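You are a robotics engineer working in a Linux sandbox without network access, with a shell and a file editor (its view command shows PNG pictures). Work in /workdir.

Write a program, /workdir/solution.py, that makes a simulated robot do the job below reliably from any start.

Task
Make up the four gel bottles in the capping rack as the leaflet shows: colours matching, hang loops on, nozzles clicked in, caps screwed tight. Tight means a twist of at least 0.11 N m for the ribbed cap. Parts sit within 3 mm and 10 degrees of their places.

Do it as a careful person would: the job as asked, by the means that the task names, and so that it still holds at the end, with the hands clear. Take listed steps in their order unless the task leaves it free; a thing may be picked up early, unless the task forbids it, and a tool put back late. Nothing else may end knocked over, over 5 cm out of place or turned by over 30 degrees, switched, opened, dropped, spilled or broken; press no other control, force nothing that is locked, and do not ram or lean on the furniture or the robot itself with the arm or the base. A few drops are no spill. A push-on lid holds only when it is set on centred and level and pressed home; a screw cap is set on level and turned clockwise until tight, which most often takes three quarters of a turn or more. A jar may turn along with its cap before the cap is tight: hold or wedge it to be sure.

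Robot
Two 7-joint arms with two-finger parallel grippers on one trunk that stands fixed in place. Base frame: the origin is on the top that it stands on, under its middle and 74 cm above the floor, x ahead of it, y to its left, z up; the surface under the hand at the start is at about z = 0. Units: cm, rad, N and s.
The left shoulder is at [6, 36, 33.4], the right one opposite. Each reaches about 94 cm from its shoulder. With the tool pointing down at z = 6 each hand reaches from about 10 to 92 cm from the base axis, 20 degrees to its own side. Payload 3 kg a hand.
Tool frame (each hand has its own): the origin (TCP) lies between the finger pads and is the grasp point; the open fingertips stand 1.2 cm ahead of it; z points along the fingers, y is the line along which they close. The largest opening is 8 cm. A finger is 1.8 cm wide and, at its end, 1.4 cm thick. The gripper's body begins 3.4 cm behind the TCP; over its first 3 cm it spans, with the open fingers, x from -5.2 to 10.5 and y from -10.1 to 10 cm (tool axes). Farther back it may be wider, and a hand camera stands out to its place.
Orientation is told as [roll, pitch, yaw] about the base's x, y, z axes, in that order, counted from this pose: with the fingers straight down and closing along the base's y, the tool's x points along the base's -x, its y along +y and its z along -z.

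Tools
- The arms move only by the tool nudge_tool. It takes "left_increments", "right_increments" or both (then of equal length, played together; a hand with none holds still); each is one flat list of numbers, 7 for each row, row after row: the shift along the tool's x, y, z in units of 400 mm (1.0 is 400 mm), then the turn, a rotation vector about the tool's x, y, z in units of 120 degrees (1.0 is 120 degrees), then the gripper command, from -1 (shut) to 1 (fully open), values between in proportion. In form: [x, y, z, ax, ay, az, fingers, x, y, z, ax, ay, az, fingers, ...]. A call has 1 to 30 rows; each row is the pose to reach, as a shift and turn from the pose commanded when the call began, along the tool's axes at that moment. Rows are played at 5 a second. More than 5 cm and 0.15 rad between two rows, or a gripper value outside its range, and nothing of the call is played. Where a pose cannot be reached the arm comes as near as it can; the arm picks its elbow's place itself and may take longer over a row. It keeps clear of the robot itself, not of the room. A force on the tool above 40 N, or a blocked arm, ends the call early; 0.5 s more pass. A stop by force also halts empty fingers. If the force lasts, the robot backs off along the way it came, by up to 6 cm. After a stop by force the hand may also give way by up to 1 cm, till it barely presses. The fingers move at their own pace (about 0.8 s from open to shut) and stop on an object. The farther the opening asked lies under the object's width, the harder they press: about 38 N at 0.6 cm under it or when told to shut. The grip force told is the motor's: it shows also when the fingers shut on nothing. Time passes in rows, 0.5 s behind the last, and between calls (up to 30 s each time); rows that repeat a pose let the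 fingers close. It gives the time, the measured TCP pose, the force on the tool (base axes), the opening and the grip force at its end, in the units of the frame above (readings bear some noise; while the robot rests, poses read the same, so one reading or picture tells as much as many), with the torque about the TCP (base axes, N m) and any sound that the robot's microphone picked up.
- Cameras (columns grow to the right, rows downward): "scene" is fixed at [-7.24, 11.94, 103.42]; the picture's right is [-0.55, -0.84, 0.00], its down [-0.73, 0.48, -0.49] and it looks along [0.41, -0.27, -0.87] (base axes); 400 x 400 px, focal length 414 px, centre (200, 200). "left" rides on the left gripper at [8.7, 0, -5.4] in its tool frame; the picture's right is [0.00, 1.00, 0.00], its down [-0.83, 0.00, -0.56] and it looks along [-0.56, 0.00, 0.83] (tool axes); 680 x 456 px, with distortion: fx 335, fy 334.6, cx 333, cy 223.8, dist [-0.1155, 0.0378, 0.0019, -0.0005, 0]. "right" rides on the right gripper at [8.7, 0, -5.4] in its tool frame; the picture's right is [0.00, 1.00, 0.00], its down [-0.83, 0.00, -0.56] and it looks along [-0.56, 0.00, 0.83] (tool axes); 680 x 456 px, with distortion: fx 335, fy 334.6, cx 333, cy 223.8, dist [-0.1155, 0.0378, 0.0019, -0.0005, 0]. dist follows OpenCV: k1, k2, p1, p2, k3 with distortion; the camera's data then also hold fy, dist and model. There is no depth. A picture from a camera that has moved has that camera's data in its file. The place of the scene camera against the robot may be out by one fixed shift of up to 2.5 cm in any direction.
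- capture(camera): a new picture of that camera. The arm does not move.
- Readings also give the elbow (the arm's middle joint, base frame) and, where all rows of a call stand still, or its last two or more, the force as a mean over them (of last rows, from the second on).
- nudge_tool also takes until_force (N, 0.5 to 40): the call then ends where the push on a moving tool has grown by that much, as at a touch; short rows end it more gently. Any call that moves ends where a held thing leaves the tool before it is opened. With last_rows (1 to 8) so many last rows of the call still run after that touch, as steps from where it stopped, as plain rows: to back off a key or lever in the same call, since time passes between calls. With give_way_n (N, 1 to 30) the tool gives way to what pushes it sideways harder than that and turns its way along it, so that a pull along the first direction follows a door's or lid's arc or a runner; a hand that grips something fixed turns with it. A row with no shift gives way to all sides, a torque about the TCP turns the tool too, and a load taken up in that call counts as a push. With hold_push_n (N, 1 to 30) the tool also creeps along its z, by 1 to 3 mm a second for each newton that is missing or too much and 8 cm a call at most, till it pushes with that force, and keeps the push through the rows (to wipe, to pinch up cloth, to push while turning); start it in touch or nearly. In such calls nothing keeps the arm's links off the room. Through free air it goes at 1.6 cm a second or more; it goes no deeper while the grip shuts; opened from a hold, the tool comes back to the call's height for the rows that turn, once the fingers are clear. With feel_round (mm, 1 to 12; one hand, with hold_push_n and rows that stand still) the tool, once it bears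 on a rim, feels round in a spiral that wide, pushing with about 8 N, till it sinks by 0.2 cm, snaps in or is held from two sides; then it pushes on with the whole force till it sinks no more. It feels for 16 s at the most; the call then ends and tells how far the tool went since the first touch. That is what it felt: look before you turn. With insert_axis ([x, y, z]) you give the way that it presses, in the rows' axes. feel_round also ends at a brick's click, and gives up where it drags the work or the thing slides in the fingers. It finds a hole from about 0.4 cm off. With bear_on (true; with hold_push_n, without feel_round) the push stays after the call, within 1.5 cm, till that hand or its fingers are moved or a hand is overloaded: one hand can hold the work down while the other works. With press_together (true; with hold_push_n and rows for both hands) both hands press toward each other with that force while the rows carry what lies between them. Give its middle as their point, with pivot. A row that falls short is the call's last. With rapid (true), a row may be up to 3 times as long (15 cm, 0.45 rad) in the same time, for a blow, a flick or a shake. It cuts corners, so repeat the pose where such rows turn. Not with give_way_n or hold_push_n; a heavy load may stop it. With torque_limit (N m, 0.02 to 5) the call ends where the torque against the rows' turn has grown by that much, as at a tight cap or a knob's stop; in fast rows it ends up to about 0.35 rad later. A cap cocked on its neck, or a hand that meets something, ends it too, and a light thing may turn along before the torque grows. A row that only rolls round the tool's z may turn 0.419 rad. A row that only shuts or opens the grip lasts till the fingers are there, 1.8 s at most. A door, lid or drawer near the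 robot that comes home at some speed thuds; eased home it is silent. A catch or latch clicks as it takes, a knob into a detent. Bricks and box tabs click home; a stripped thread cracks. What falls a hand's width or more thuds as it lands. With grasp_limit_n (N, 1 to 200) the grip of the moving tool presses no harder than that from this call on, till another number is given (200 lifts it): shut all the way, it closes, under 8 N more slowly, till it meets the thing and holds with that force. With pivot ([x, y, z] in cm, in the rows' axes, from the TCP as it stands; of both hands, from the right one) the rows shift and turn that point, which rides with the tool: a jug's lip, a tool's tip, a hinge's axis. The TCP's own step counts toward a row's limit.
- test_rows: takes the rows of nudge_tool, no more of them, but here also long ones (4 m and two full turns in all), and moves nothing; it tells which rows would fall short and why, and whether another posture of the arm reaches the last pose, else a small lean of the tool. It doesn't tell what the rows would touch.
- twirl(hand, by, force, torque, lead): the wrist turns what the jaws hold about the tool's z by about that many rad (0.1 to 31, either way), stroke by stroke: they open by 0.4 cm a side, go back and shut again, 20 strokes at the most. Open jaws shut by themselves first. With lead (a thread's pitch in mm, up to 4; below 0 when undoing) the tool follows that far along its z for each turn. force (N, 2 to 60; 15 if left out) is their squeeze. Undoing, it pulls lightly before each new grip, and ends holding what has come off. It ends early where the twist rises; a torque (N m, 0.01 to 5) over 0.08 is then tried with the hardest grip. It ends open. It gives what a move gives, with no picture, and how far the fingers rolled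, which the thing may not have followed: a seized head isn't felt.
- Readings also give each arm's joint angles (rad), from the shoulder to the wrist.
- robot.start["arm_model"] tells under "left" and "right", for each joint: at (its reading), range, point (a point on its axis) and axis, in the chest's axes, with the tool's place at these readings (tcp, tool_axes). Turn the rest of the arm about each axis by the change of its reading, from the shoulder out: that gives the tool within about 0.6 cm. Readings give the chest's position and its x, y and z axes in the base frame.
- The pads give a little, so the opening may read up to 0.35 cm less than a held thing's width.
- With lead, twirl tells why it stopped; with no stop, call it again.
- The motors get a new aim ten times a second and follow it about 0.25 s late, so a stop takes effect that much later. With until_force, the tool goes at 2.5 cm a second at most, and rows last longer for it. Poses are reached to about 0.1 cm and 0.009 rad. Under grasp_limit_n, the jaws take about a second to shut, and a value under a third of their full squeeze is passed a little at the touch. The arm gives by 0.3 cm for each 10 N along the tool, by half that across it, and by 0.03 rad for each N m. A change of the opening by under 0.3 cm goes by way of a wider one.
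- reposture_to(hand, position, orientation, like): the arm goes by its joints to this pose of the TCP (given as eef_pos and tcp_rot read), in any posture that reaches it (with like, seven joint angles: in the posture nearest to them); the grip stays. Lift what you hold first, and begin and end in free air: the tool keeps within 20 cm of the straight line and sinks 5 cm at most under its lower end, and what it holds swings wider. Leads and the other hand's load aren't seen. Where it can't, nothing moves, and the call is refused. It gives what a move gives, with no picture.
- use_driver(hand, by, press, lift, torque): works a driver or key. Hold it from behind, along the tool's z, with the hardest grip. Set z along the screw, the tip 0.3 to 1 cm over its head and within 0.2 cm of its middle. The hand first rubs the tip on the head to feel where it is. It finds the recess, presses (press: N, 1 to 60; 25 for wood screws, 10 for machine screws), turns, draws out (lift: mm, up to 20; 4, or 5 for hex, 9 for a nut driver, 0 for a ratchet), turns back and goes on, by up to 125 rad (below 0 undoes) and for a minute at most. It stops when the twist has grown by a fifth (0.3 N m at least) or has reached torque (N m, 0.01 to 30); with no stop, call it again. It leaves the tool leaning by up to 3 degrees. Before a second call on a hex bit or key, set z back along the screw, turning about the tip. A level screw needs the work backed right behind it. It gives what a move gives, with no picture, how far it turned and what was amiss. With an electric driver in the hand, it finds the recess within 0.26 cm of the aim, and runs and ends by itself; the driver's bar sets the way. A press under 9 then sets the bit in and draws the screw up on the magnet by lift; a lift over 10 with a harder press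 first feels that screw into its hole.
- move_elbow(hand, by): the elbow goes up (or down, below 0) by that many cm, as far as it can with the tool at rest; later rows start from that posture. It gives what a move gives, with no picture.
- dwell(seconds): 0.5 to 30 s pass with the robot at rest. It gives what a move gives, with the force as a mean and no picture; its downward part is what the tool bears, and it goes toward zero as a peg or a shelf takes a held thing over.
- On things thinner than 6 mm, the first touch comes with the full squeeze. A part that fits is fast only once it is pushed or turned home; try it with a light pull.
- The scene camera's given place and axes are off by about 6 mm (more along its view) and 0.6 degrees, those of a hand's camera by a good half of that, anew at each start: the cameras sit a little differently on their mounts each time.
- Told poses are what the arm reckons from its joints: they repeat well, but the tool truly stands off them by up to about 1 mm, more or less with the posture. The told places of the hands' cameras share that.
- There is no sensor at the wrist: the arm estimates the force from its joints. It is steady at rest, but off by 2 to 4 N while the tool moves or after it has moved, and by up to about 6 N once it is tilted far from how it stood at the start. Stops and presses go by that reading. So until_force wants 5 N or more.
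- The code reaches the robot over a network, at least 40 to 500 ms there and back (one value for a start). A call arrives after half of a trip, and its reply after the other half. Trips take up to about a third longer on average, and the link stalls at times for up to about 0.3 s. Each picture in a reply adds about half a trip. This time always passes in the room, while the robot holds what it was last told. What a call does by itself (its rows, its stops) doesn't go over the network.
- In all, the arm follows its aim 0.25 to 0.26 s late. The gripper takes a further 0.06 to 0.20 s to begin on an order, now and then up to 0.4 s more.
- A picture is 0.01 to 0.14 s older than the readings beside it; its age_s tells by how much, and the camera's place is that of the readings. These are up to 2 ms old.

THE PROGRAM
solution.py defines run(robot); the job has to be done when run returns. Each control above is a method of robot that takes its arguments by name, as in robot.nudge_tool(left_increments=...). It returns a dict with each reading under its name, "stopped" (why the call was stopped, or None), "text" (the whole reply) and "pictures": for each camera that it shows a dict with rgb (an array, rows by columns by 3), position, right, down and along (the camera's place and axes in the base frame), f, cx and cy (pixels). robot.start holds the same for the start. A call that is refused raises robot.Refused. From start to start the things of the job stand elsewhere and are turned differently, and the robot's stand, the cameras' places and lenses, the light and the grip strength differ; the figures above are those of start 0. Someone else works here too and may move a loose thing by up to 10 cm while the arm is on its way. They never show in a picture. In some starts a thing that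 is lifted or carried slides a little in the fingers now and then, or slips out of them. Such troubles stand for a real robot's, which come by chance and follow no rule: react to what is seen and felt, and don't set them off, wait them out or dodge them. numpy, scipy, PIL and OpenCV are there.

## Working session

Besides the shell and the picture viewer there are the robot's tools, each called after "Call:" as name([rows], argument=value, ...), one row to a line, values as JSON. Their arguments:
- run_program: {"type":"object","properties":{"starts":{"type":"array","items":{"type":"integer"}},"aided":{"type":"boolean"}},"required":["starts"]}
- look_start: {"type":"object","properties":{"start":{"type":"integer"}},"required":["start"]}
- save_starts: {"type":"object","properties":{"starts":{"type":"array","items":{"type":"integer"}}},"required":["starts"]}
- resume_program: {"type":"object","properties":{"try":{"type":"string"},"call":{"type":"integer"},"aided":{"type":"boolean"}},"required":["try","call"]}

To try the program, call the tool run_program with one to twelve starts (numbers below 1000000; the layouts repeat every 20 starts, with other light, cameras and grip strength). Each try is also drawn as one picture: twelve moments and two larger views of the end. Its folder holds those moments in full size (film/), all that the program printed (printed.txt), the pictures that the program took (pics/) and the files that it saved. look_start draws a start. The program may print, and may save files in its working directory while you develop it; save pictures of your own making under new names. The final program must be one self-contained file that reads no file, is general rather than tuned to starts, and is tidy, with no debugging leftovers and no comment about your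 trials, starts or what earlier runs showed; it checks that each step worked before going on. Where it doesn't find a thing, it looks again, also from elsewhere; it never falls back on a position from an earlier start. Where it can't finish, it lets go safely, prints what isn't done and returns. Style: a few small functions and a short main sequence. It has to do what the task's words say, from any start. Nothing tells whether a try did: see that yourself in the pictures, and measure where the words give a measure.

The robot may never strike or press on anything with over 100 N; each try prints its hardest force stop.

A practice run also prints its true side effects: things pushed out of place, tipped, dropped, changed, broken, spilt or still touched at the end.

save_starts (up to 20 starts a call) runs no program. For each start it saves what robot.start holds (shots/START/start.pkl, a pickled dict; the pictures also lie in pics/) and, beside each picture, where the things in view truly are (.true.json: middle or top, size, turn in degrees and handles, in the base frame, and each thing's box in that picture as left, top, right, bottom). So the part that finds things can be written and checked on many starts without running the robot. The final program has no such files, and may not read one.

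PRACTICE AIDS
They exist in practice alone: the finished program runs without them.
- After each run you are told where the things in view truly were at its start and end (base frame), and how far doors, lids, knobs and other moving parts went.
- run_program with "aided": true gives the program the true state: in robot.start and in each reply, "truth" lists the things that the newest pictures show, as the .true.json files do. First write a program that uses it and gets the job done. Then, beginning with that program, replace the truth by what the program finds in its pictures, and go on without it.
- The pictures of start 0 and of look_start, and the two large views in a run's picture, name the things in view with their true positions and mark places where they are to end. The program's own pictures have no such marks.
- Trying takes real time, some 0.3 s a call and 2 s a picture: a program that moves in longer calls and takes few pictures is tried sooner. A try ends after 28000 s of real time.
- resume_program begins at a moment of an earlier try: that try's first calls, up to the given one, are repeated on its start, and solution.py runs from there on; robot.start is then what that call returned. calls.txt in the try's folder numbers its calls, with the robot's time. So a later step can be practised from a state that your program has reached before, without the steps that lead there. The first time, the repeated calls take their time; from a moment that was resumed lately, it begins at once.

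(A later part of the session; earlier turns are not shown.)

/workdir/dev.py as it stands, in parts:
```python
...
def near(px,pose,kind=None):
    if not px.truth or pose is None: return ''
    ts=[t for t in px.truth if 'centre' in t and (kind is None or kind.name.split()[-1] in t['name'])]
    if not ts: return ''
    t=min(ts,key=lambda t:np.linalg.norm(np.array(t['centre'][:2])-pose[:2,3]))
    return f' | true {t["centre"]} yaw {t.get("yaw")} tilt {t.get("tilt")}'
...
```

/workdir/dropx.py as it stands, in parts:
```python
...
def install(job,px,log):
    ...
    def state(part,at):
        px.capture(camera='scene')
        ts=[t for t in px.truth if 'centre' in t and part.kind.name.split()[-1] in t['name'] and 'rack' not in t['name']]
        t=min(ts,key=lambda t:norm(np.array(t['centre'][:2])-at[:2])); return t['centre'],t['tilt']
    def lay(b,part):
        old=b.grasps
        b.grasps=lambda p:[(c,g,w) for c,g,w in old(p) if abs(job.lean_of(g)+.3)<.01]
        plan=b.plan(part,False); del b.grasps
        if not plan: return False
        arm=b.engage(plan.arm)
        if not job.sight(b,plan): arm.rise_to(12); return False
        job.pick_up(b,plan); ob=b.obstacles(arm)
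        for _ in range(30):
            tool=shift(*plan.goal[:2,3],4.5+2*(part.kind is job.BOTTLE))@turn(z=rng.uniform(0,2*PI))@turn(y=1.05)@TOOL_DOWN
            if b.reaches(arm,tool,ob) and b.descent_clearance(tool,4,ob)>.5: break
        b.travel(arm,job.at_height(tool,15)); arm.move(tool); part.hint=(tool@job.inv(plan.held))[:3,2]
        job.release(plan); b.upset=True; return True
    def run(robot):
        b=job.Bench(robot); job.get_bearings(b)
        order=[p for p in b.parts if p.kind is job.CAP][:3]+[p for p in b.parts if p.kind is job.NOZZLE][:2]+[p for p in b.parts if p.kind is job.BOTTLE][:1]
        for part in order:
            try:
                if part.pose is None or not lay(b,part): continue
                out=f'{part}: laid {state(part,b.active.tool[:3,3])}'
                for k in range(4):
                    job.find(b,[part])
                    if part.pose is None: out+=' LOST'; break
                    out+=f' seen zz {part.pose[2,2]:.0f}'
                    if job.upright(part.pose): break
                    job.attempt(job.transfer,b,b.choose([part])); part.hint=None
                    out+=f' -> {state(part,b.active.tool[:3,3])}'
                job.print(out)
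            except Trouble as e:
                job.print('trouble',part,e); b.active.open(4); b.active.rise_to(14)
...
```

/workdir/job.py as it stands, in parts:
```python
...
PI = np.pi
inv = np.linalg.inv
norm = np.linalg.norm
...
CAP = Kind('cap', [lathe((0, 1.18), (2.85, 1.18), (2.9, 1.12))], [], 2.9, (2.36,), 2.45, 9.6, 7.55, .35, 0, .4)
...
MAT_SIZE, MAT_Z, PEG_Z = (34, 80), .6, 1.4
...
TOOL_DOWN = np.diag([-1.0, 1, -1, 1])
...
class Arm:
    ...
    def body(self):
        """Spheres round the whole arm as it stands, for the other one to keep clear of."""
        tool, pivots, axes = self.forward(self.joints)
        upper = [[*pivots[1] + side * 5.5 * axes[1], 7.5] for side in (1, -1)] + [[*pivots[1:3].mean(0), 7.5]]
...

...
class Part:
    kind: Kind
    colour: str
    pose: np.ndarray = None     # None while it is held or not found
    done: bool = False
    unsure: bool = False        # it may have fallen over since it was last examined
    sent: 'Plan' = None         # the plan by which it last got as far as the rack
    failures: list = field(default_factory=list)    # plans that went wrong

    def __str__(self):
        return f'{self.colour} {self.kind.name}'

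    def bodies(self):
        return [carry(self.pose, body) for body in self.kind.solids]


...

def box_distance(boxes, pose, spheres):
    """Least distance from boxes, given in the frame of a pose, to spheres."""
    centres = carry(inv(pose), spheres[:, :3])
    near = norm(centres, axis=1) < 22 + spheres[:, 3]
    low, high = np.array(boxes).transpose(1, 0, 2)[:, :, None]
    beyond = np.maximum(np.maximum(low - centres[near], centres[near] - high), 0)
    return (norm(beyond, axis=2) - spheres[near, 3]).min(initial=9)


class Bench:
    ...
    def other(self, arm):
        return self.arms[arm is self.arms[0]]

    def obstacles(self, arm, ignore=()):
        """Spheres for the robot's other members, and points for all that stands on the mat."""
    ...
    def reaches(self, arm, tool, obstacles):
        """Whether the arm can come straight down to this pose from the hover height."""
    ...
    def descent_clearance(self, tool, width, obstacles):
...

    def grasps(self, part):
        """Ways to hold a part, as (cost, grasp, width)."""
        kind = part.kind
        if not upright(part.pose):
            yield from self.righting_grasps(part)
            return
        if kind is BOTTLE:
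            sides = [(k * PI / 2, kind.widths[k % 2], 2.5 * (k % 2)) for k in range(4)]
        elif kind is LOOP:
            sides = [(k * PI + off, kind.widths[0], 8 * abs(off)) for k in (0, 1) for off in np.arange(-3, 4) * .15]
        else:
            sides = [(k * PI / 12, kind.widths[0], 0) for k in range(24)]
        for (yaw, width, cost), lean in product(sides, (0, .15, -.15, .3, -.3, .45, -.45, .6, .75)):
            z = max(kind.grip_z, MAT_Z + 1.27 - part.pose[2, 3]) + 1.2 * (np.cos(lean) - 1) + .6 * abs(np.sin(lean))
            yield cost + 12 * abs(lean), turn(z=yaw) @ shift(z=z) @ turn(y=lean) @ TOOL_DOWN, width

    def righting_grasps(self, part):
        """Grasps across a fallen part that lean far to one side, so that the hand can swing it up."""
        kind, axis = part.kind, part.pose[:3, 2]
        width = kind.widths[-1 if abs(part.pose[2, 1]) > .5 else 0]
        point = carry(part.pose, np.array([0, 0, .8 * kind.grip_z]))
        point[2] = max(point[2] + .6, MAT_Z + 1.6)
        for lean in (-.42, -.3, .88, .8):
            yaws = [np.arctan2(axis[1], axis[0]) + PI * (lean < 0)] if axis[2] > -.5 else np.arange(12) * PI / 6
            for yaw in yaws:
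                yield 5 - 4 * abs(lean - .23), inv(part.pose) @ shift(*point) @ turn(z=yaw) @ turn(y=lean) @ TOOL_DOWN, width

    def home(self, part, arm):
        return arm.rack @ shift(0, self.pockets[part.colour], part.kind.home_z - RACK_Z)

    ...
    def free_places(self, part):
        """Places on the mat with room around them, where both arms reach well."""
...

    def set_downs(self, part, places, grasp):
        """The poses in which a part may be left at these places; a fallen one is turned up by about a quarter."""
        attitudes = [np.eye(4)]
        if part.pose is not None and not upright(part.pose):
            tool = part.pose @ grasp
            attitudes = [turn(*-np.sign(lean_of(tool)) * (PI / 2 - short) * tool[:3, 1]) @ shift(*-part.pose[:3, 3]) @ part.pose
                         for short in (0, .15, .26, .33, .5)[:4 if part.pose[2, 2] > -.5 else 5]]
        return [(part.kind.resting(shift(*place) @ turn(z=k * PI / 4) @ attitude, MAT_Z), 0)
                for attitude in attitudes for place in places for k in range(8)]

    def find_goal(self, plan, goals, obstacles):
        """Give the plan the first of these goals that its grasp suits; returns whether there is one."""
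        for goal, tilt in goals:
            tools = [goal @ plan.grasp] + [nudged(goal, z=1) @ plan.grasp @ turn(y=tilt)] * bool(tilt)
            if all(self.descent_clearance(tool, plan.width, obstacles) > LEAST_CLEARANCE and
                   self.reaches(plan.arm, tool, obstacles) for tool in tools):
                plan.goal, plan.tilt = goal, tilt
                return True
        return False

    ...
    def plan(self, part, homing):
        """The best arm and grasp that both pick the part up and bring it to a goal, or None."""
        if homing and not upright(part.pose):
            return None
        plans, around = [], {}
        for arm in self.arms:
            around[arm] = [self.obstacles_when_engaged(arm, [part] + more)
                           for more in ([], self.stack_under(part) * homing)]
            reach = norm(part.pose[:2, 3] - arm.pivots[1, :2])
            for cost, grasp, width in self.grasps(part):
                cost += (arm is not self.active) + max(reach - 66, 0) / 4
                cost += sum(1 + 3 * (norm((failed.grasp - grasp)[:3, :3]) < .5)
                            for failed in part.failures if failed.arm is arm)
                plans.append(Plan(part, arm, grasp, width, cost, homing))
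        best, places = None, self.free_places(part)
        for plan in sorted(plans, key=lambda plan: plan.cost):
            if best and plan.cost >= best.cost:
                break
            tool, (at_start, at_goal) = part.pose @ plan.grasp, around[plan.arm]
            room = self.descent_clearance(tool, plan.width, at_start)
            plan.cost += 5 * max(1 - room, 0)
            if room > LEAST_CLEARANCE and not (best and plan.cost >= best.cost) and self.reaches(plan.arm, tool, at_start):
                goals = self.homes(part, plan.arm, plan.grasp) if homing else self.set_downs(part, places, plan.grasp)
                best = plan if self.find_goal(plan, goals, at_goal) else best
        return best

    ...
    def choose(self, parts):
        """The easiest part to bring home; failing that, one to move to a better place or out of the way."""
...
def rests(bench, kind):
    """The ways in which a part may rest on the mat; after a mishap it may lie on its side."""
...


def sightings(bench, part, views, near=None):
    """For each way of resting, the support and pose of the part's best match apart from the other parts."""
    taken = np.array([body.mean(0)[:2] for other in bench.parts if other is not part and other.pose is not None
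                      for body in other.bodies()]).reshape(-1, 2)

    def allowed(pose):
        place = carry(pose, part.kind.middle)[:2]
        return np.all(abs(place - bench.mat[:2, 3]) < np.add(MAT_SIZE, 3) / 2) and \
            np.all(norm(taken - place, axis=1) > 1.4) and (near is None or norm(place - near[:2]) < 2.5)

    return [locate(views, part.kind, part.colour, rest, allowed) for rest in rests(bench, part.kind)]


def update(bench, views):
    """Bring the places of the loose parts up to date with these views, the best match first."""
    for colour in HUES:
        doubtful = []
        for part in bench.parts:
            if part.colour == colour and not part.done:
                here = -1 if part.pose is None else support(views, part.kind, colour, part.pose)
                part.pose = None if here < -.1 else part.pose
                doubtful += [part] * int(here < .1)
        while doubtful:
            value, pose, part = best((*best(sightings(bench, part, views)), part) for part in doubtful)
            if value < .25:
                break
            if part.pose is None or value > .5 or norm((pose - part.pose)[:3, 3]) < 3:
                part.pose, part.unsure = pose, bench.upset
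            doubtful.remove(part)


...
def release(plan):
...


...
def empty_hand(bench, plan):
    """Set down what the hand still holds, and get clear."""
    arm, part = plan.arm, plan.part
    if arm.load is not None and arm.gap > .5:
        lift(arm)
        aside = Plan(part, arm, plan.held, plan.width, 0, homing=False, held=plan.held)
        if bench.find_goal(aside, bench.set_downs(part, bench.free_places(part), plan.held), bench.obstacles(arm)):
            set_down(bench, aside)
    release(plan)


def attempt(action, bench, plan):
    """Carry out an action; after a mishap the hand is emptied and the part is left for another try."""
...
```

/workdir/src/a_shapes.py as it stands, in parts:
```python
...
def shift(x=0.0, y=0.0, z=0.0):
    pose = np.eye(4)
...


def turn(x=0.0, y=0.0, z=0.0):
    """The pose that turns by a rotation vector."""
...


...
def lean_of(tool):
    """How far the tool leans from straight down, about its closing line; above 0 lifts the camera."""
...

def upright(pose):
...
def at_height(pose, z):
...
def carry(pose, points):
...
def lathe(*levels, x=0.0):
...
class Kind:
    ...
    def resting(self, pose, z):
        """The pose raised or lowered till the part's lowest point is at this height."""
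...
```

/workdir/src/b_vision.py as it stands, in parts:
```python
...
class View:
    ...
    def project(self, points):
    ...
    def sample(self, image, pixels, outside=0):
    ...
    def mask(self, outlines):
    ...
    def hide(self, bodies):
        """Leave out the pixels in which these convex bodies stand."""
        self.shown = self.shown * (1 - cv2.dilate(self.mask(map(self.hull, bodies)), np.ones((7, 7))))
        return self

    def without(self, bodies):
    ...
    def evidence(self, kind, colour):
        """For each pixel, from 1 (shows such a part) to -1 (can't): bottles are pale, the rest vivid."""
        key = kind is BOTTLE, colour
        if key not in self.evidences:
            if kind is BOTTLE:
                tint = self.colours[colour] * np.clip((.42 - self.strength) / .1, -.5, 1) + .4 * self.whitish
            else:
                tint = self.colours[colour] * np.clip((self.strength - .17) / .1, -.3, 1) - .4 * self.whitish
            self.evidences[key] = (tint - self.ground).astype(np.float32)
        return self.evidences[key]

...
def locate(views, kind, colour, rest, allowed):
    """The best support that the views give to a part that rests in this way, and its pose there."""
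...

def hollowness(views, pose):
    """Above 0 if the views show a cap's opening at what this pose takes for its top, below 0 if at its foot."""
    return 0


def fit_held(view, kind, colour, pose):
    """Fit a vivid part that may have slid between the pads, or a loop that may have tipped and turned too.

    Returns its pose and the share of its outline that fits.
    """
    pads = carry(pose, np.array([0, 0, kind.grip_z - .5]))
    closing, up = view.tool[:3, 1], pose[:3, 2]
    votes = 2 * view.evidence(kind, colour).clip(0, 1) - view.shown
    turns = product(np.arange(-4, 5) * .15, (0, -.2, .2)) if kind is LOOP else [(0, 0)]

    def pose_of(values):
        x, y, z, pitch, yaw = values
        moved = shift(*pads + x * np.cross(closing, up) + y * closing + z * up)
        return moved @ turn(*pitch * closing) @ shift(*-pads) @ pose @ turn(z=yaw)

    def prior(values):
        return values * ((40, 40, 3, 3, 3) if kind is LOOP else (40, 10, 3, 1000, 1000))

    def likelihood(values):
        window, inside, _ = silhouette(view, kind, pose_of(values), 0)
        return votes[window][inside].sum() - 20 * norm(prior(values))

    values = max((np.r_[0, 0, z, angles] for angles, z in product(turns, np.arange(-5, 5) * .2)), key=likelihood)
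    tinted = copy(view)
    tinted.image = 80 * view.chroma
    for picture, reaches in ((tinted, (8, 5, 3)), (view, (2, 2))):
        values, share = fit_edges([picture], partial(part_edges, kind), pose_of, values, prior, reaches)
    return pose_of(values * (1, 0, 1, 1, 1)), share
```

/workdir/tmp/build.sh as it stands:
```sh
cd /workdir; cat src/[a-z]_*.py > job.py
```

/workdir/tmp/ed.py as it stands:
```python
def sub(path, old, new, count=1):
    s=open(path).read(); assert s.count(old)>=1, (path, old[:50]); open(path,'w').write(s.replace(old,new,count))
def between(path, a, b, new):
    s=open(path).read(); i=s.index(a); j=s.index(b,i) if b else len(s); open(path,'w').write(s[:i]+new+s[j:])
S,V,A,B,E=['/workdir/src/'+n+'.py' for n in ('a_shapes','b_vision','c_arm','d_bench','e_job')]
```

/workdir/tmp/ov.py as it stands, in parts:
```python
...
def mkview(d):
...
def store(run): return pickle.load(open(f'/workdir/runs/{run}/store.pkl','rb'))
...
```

View /workdir/tmp/a.png

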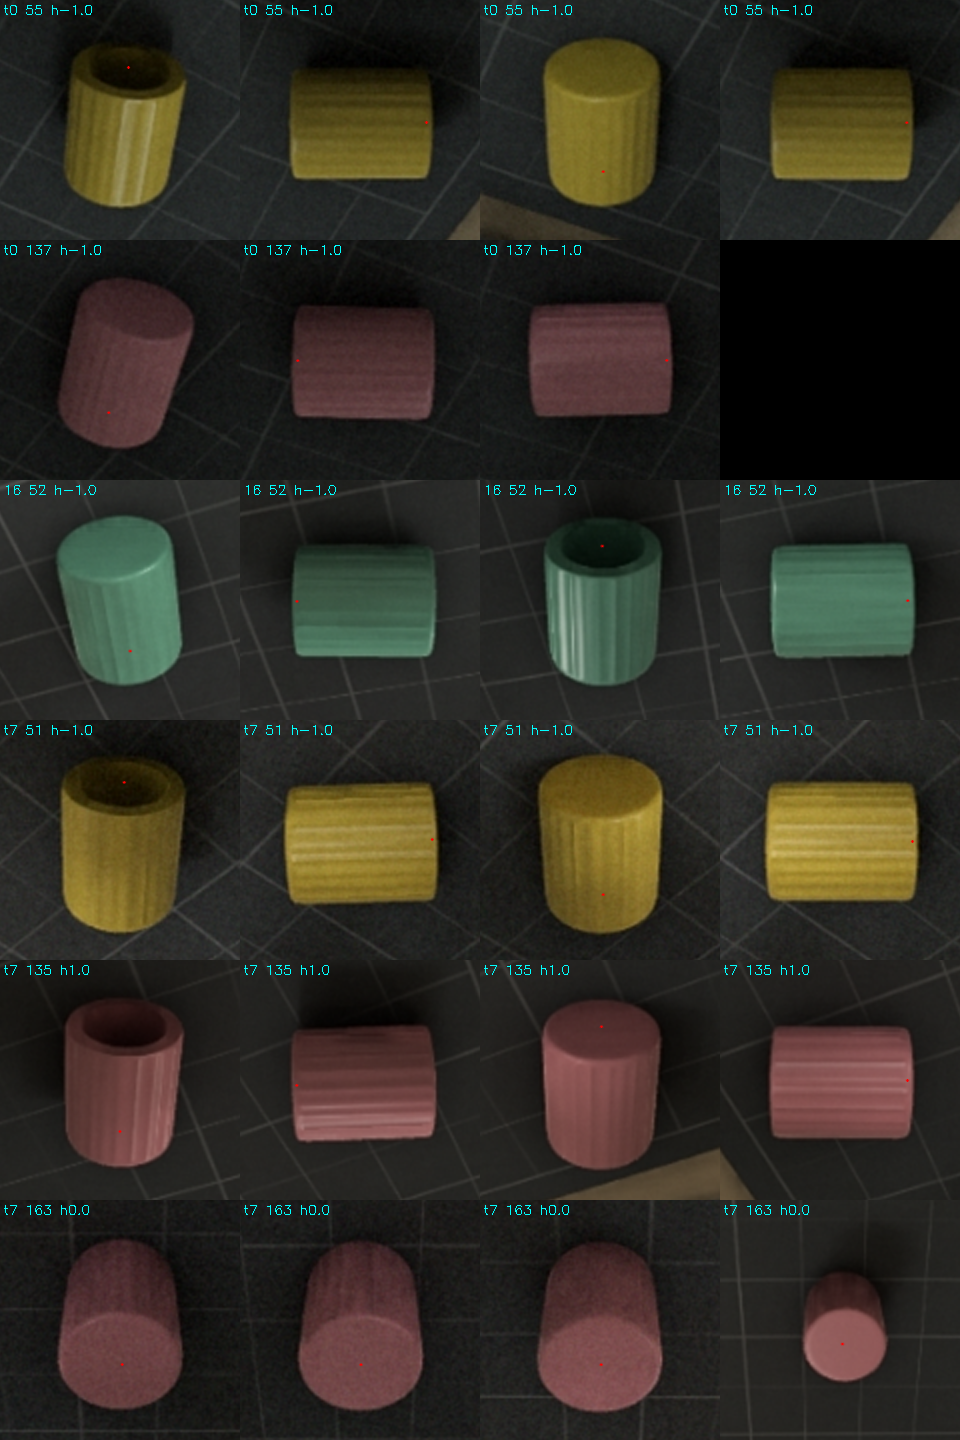

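```bash
cd /workdir/tmp; python3 - <<'EOF'
from ed import *
between(V,"def hollowness(","def fit_held(",'''def hollowness(views, pose):
    """Above 0 if the views show a cap's dark opening at what this pose takes for its top."""
    total = 0
    for view, (z, outward) in product(views, ((CAP.height, 1), (0, -1))):
        sight = view.camera[:3, 3] - carry(pose, np.array([0, 0, z]))
        if outward * sight @ pose[:3, 2] > .35 * norm(sight):
            rim, bore = (np.median(view.sample(view.image, view.project(carry(pose, lathe((z, radius))))[None]).sum(2))
                         for radius in (1, .5))
            total += outward * (np.log((rim + 1) / (bore + 1)) - .15)
    return total


''')
sub(V,'''        self.shown = self.shown * (1 - cv2.dilate(self.mask(map(self.hull, bodies)), np.ones((7, 7))))
''','''        self.shown = self.shown * (1 - cv2.dilate(self.mask(map(self.hull, bodies)), np.ones((7, 7))))
        self.evidences = {}
''')
sub(V,"(tint - self.ground).astype(np.float32)","np.float32(tint - self.ground) * self.shown")
between(E,"def sightings(","def update(",'''def sightings(bench, part, views, near=None):
    """For each way of resting, the support and pose of the part's best match apart from the other parts."""
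    others = [other for other in bench.parts if other is not part and other.pose is not None]
    taken = np.array([body.mean(0)[:2] for other in others for body in other.bodies()]).reshape(-1, 2)
    alike = [body for other in others if other.colour == part.colour for body in other.bodies()]
    views = [view.without(alike) for view in views]

    def allowed(pose):
        place = carry(pose, part.kind.middle)[:2]
        return np.all(abs(place - bench.mat[:2, 3]) < np.add(MAT_SIZE, 3) / 2) and \\
            np.all(norm(taken - place, axis=1) > 1.2) and (near is None or norm(place - near[:2]) < 2.5)

    return [locate(views, part.kind, part.colour, rest, allowed) for rest in rests(bench, part.kind)]


''')
between(B,"    def righting_grasps(","    def home(self",'''    def fallen_grasps(self, part):
        """Ways to hold a fallen part across; those that lean far let the hand swing it up."""
        kind, axis = part.kind, part.pose[:3, 2]
        width = kind.widths[-1 if abs(part.pose[2, 1]) > .5 else 0]
        point = carry(part.pose, np.array([0, 0, .8 * kind.grip_z]))
        point[2] = max(point[2] + .6, MAT_Z + 1.6)
        yaws = np.arctan2(axis[1], axis[0]) + np.arange(0, 2 * PI, PI if axis[2] > -.5 else PI / 6)
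        for yaw, lean in product(yaws, (-.42, -.3, 0, .3, .55, .8, .88)):
            grasp = inv(part.pose) @ shift(*point) @ turn(z=yaw) @ turn(y=lean) @ TOOL_DOWN
            yield 5 - 4 * abs(lean - .23) if righted(part.pose, grasp) else 12 + 4 * abs(lean), grasp, width

''')
sub(B,"self.righting_grasps(part)","self.fallen_grasps(part)")
sub(B,"def box_distance(",'''def righted(pose, grasp):
    """The attitudes, nearer to upright by about a quarter turn, into which this grasp can swing a fallen part."""
    tool = pose @ grasp
    lean = lean_of(tool)
    swings = [-np.sign(lean) * (PI / 2 - short) for short in (0, .15, .26, .33, .5)[:4 if pose[2, 2] > -.5 else 5]]
    attitudes = [turn(*swing * tool[:3, 1]) @ shift(*-pose[:3, 3]) @ pose for swing in swings if -.8 < lean + swing < 1.3]
    return [attitude for attitude in attitudes if attitude[2, 2] > pose[2, 2] + .4 and abs(lean - .23) > .5]


def box_distance(''')
between(B,"    def set_downs(self","    def find_goal(",'''    def set_downs(self, part, places, grasp, obstacles):
        """The poses in which a part may be left at these places: upright, or else with room to right it."""
        fallen = part.pose is not None and not upright(part.pose)
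        attitudes = righted(part.pose, grasp) if fallen else [np.eye(4)]
        for attitude, place, k in product(attitudes or [shift(*-part.pose[:3, 3]) @ part.pose], places, range(8)):
            pose = part.kind.resting(shift(*place) @ turn(z=k * PI / 4) @ attitude, MAT_Z)
            if attitudes or any(righted(pose, later) and self.descent_clearance(pose @ later, width, obstacles) > .5 and
                                any(self.reaches(arm, pose @ later, obstacles[-1:]) for arm in self.arms)
                                for _, later, width in self.fallen_grasps(Part(part.kind, part.colour, pose))):
                yield pose, 0

''')
sub(B,"else self.set_downs(part, places, plan.grasp)","else \\\n                    self.set_downs(part, places, plan.grasp, at_goal)")
sub(B,"                cost += (arm is not self.active) + max(reach - 66, 0) / 4\n","                cost += (arm is not self.active) + max(reach - 66, 0) / 4 + 4 * part.moves * (not homing)\n")
sub(B,"    unsure: bool = False ","    moves: int = 0              # how often it has been set down on the mat\n    unsure: bool = False ")
sub(E,"    release(plan)\n    plan.part.pose = plan.goal if","    release(plan)\n    plan.part.moves += 1\n    plan.part.pose = plan.goal if")
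sub(E,"""        if bench.find_goal(aside, bench.set_downs(part, bench.free_places(part), plan.held), bench.obstacles(arm)):
""","""        obstacles = bench.obstacles(arm)
        if bench.find_goal(aside, bench.set_downs(part, bench.free_places(part), plan.held, obstacles), obstacles):
""")
sub('/workdir/dropx.py',"            if b.reaches(arm,tool,ob) and b.descent_clearance(tool,4,ob)>.5: break\n","            if b.reaches(arm,tool,ob) and b.descent_clearance(tool,4,ob)>.5: break\n        else: tool=job.at_height(tool,9)\n")
sub('/workdir/dropx.py',"[:3]+[p for p in b.parts if p.kind is job.NOZZLE][:2]+[p for p in b.parts if p.kind is job.BOTTLE][:1]","[:2]+[p for p in b.parts if p.kind is job.NOZZLE][:3]")
sub('/workdir/dropx.py',"        for part in order:\n","""        real=job.hollowness; fake=[1]
        def holl(v,p):
            h=real(v,p); job.print(f'   hollow {h:.2f}')
            return -h if fake and fake.pop() else h
        job.hollowness=holl
        for part in order:
""")
sub('/workdir/dropx.py',"for k in range(4):\n                    job.find","for k in range(6):\n                    job.find")
sub('/workdir/dropx.py',"job.attempt(job.transfer,b,b.choose([part])); part.hint=None\n                    out+=f' -> {state(part,b.active.tool[:3,3])}'","pl=b.choose([part]); job.attempt(job.transfer,b,pl); part.hint=None\n                    out+=f' -> {\"\" if pl.part is part else pl.part} {state(part,b.active.tool[:3,3])}'")
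EOF
cd ..; sh tmp/build.sh; cd tmp; python3 - <<'EOF'
from ov import *
import glob
for run in sorted(glob.glob('/workdir/runs/026*')):
  run=run.split('/')[-1]
  for name,n,d in store(run):
    if name=='examine' and d['pose'] is not None:
        h=None if d['hint'] is None else round(d['hint']@d['pose'][:3,2],1)
        print(run[-2:],n,d['kind'],h,[round(hollowness([mkview(v)],d['pose']),2) for v in d['views']] if d['kind']=='cap' else '')
EOF
```

```text
t0 55 cap -1.0 [np.float32(0.69), 0, np.float32(0.18), 0]
t0 137 cap -1.0 [np.float32(0.18), 0, 0]
t0 182 nozzle -0.9 
t0 262 bottle 1.0 
16 52 cap -1.0 [np.float32(0.15), 0, np.float32(0.68), 0]
16 172 nozzle 1.0 
16 211 bottle 1.0 
16 234 bottle None 
t7 51 cap -1.0 [np.float32(0.3), 0, np.float32(0.11), 0]
t7 135 cap 1.0 [np.float32(-0.61), 0, np.float32(-0.17), 0]
t7 163 cap None [np.float32(-0.15), np.float32(-0.15), np.float32(-0.16), np.float32(-0.17)]
t7 193 nozzle 1.0 
t7 273 bottle 1.0 
t7 301 bottle None 
```

```bash
cd /workdir/tmp; python3 ove.py 026 nozzle; grep -n "refine\|examine\|update" ../runs/026_start0/log.txt | grep nozzle | tail -12 | cut -c1-160
```

```text
316:update (0.1s): yellow nozzle [47.15 17.67  1.35] yaw 145.0 zz 0.000 | true [46.2, 18.2, 1.3] yaw 67.0 tilt 90
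317:update (0.1s): pink nozzle [ 19.76 -16.56   1.35] yaw -121.0 zz 0.000 | true [19.2, -17.3, 1.6] yaw -85.0 tilt 0
320:refine (0.0s): nozzle [46.44 18.03  0.6 ] yaw -0.0 zz 1.000 share 0.50 | true [46.2, 18.2, 1.3] yaw 67.0 tilt 90
321:refine (0.0s): nozzle [45.46 18.46  1.35] yaw -19.7 zz 0.000 share 0.38 | true [46.2, 18.2, 1.3] yaw 67.0 tilt 90
324:refine (0.1s): nozzle [46.42 18.04  0.6 ] yaw 0.0 zz 1.000 share 0.40 | true [46.2, 18.2, 1.3] yaw 67.0 tilt 90
325:refine (0.1s): nozzle [45.59 18.76  1.35] yaw -41.7 zz 0.000 share 0.30 | true [46.2, 18.2, 1.3] yaw 67.0 tilt 90
328:refine (0.1s): nozzle [46.42 18.07  0.6 ] yaw 0.0 zz 1.000 share 0.35 | true [46.2, 18.2, 1.3] yaw 67.0 tilt 90
329:refine (0.1s): nozzle [45.41 18.44  1.35] yaw -16.1 zz 0.000 share 0.37 | true [46.2, 18.2, 1.3] yaw 67.0 tilt 90
332:refine (0.1s): nozzle [46.43 18.05  0.6 ] yaw 0.0 zz 1.000 share 0.37 | true [46.2, 18.2, 1.3] yaw 67.0 tilt 90
333:refine (0.1s): nozzle [45.31 18.24  1.35] yaw -3.4 zz 0.000 share 0.37 | true [46.2, 18.2, 1.3] yaw 67.0 tilt 90
334:examine (1.6s): yellow nozzle [45.31 18.24  1.35] yaw -3.4 zz 0.000 axis [ 1.   -0.06  0.  ] | true [46.2, 18.2, 1.3] yaw 67.0 tilt 90
398:update (0.3s): purple nozzle [46.7   4.08  1.35] yaw 147.9 zz 0.000 | true [45.8, 4.8, 1.6] yaw 60.0 tilt 0
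```

View /workdir/tmp/a.png

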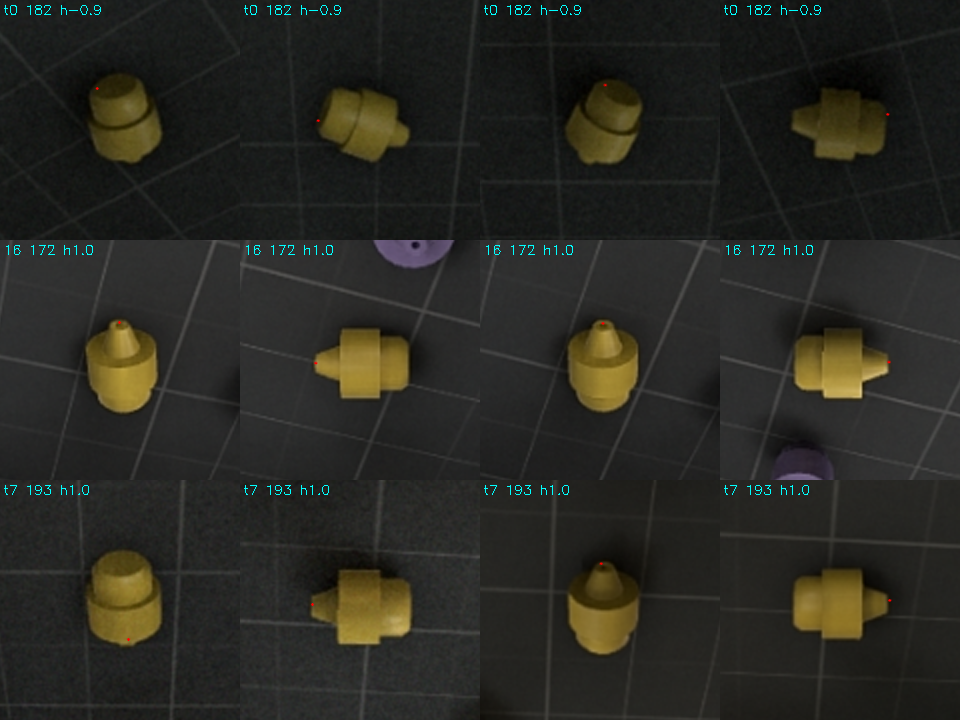

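```bash
cd /workdir; ls; wc -l src/*.py; cat src/a_shapes.py
```

```text
__pycache__
dev.py
devlib.py
devtrace.py
dropx.py
job.py
pics
runs
shots
solution.py
src
src_v1
src_v2
start0
tmp
  145 src/a_shapes.py
  341 src/b_vision.py
  168 src/c_arm.py
  283 src/d_bench.py
  461 src/e_job.py
 1398 total
"""Make up four gel bottles in the capping rack: bottles, hang loops, nozzles, caps.

Lengths are in cm and angles in rad. A pose is a 4 x 4 matrix in the base frame. A part's own
frame has its origin under its middle, z along its axis and x along its longer side.
"""
from contextlib import suppress
from copy import copy
from dataclasses import dataclass, field
from functools import cache, partial
from itertools import permutations, product

import cv2
import numpy as np
from scipy.ndimage import gaussian_filter1d
from scipy.optimize import least_squares
from scipy.spatial.transform import Rotation

PI = np.pi
inv = np.linalg.inv
norm = np.linalg.norm


class Trouble(Exception):
    """A step went wrong; it may be tried again."""


# ---------------------------------------------------------------- poses and shapes

def shift(x=0.0, y=0.0, z=0.0):
    pose = np.eye(4)
    pose[:3, 3] = x, y, z
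    return pose


def turn(x=0.0, y=0.0, z=0.0):
    """The pose that turns by a rotation vector."""
    pose = np.eye(4)
    pose[:3, :3] = cv2.Rodrigues(np.array([x, y, z], float))[0]
    return pose


def turn_of(pose):
    return Rotation.from_matrix(pose[:3, :3]).as_rotvec()


def yaw_of(pose):
    return np.arctan2(pose[1, 0], pose[0, 0])


def lean_of(tool):
    """How far the tool leans from straight down, about its closing line; above 0 lifts the camera."""
    return np.arctan2(tool[2, 0], -tool[2, 2])


def upright(pose):
    return pose[2, 2] > .85


def at_height(pose, z):
    return shift(z=z - pose[2, 3]) @ pose


def carry(pose, points):
    return points @ pose[:3, :3].T + pose[:3, 3]


def nudged(pose, x=0.0, y=0.0, z=0.0, yaw=0.0, about=(0, 0, 0)):
    """The pose shifted along the base's axes and turned about the upright through one of its points."""
    point = carry(pose, np.array(about))
    return shift(*point + (x, y, z)) @ turn(z=yaw) @ shift(*-point) @ pose


def best(rated):
    """Of (value, ...) tuples, the one with the highest value."""
    return max(rated, key=lambda entry: entry[0], default=(-9, None))


def solid(*levels, x=0.0, squareness=2.0):
    """Points of a convex body with rounded cross-sections (height, half length, half width)."""
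    angles = np.arange(32) * PI / 16
    cos, sin = np.cos(angles), np.sin(angles)
    size = (abs(cos) ** squareness + abs(sin) ** squareness) ** (-1 / squareness)
    return np.vstack([np.c_[x + a * cos * size, b * sin * size, np.full(32, z)] for z, a, b in levels])


def lathe(*levels, x=0.0):
    return solid(*[(z, radius, radius) for z, radius in levels], x=x)


def corners(low, high):
    return np.array(list(product(*zip(low, high))), float)


@dataclass(frozen=True, eq=False)
class Kind:
    name: str
    solids: list        # convex bodies that make up the outline
    holes: list         # both rims of each hole through a flat part
    height: float
    widths: tuple       # across y and across x, where the fingers hold it
    grip_z: float       # height of the TCP over the part's foot
    entry_z: float      # height of the foot over the table where it first can touch its place
    home_z: float       # the same where it is home
    slack: float        # it has gone in when it is held no higher than this over home
    repeat: float       # it looks the same after this turn; 0 for a round part
    least: float        # least agreement of a view that shows it at home

    @property
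    def points(self):
        return np.vstack(self.solids)

    @property
    def middle(self):
        return (self.points.min(0) + self.points.max(0)) / 2

    def resting(self, pose, z):
        """The pose raised or lowered till the part's lowest point is at this height."""
        return shift(z=z - carry(pose, self.points)[:, 2].min()) @ pose


BOTTLE = Kind('bottle', [solid((0, 1.72, 1.22), (.2, 1.84, 1.34), (4.7, 1.84, 1.34), (5.1, 1.6, 1.1),
                               squareness=3.6), lathe((5.1, .8), (6.8, .8))],
              [], 6.8, (2.7, 3.7), 4.8, 3.2, 1.4, 1.0, PI, .1)
LOOP = Kind('hang loop', [lathe((0, 1.24), (.4, 1.24)), lathe((0, .85), (.4, .85), x=1.92)],
            [[lathe((z, radius), x=x) for z in (0, .4)] for x, radius in ((0, .87), (1.92, .5))],
            .4, (2.45,), .7, 8.2, 6.6, 1.15, 2 * PI, -.1)
NOZZLE = Kind('nozzle', [lathe((0, .5), (.2, .57), (.7, .57)), lathe((.6, .75), (1.4, .75)),
                         lathe((1.4, .35), (2, .18))], [], 2.0, (1.5,), 1.95, 8.2, 7.6, .45, 0, .3)
CAP = Kind('cap', [lathe((0, 1.18), (2.85, 1.18), (2.9, 1.12))], [], 2.9, (2.36,), 2.45, 9.6, 7.55, .35, 0, .4)
STEPS = (BOTTLE, LOOP, NOZZLE, CAP)
TIGHT_Z = 6.95          # height of a cap's foot when it is screwed down

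HUES = {'green': 3.42, 'yellow': -1.44, 'pink': .24, 'purple': 1.29}
WOOD_HUE = -.95
MAT_SIZE, MAT_Z, PEG_Z = (34, 80), .6, 1.4
RACK_SIZE, RACK_Z, POCKETS_Y, PATCH_X = (6.76, 26.92), 3.2, (-9.9, -3.3, 3.3, 9.9), -2.43
TOOL_DOWN = np.diag([-1.0, 1, -1, 1])
CAMERA_AT, CAMERA_LEAN = np.array([8.7, 0, -5.4]), .59


def finger_boxes(gap):
    """Both fingers at this opening, as (low corner, high corner) in the tool frame."""
    boxes = [((-.9, gap / 2, -.9), (.9, gap / 2 + 1.5, 1.2)), ((-1.1, gap / 2, -3.4), (1.1, gap / 2 + 2.6, -.9))]
    return boxes + [((low[0], -high[1], low[2]), (high[0], -low[1], high[2])) for low, high in boxes]
```

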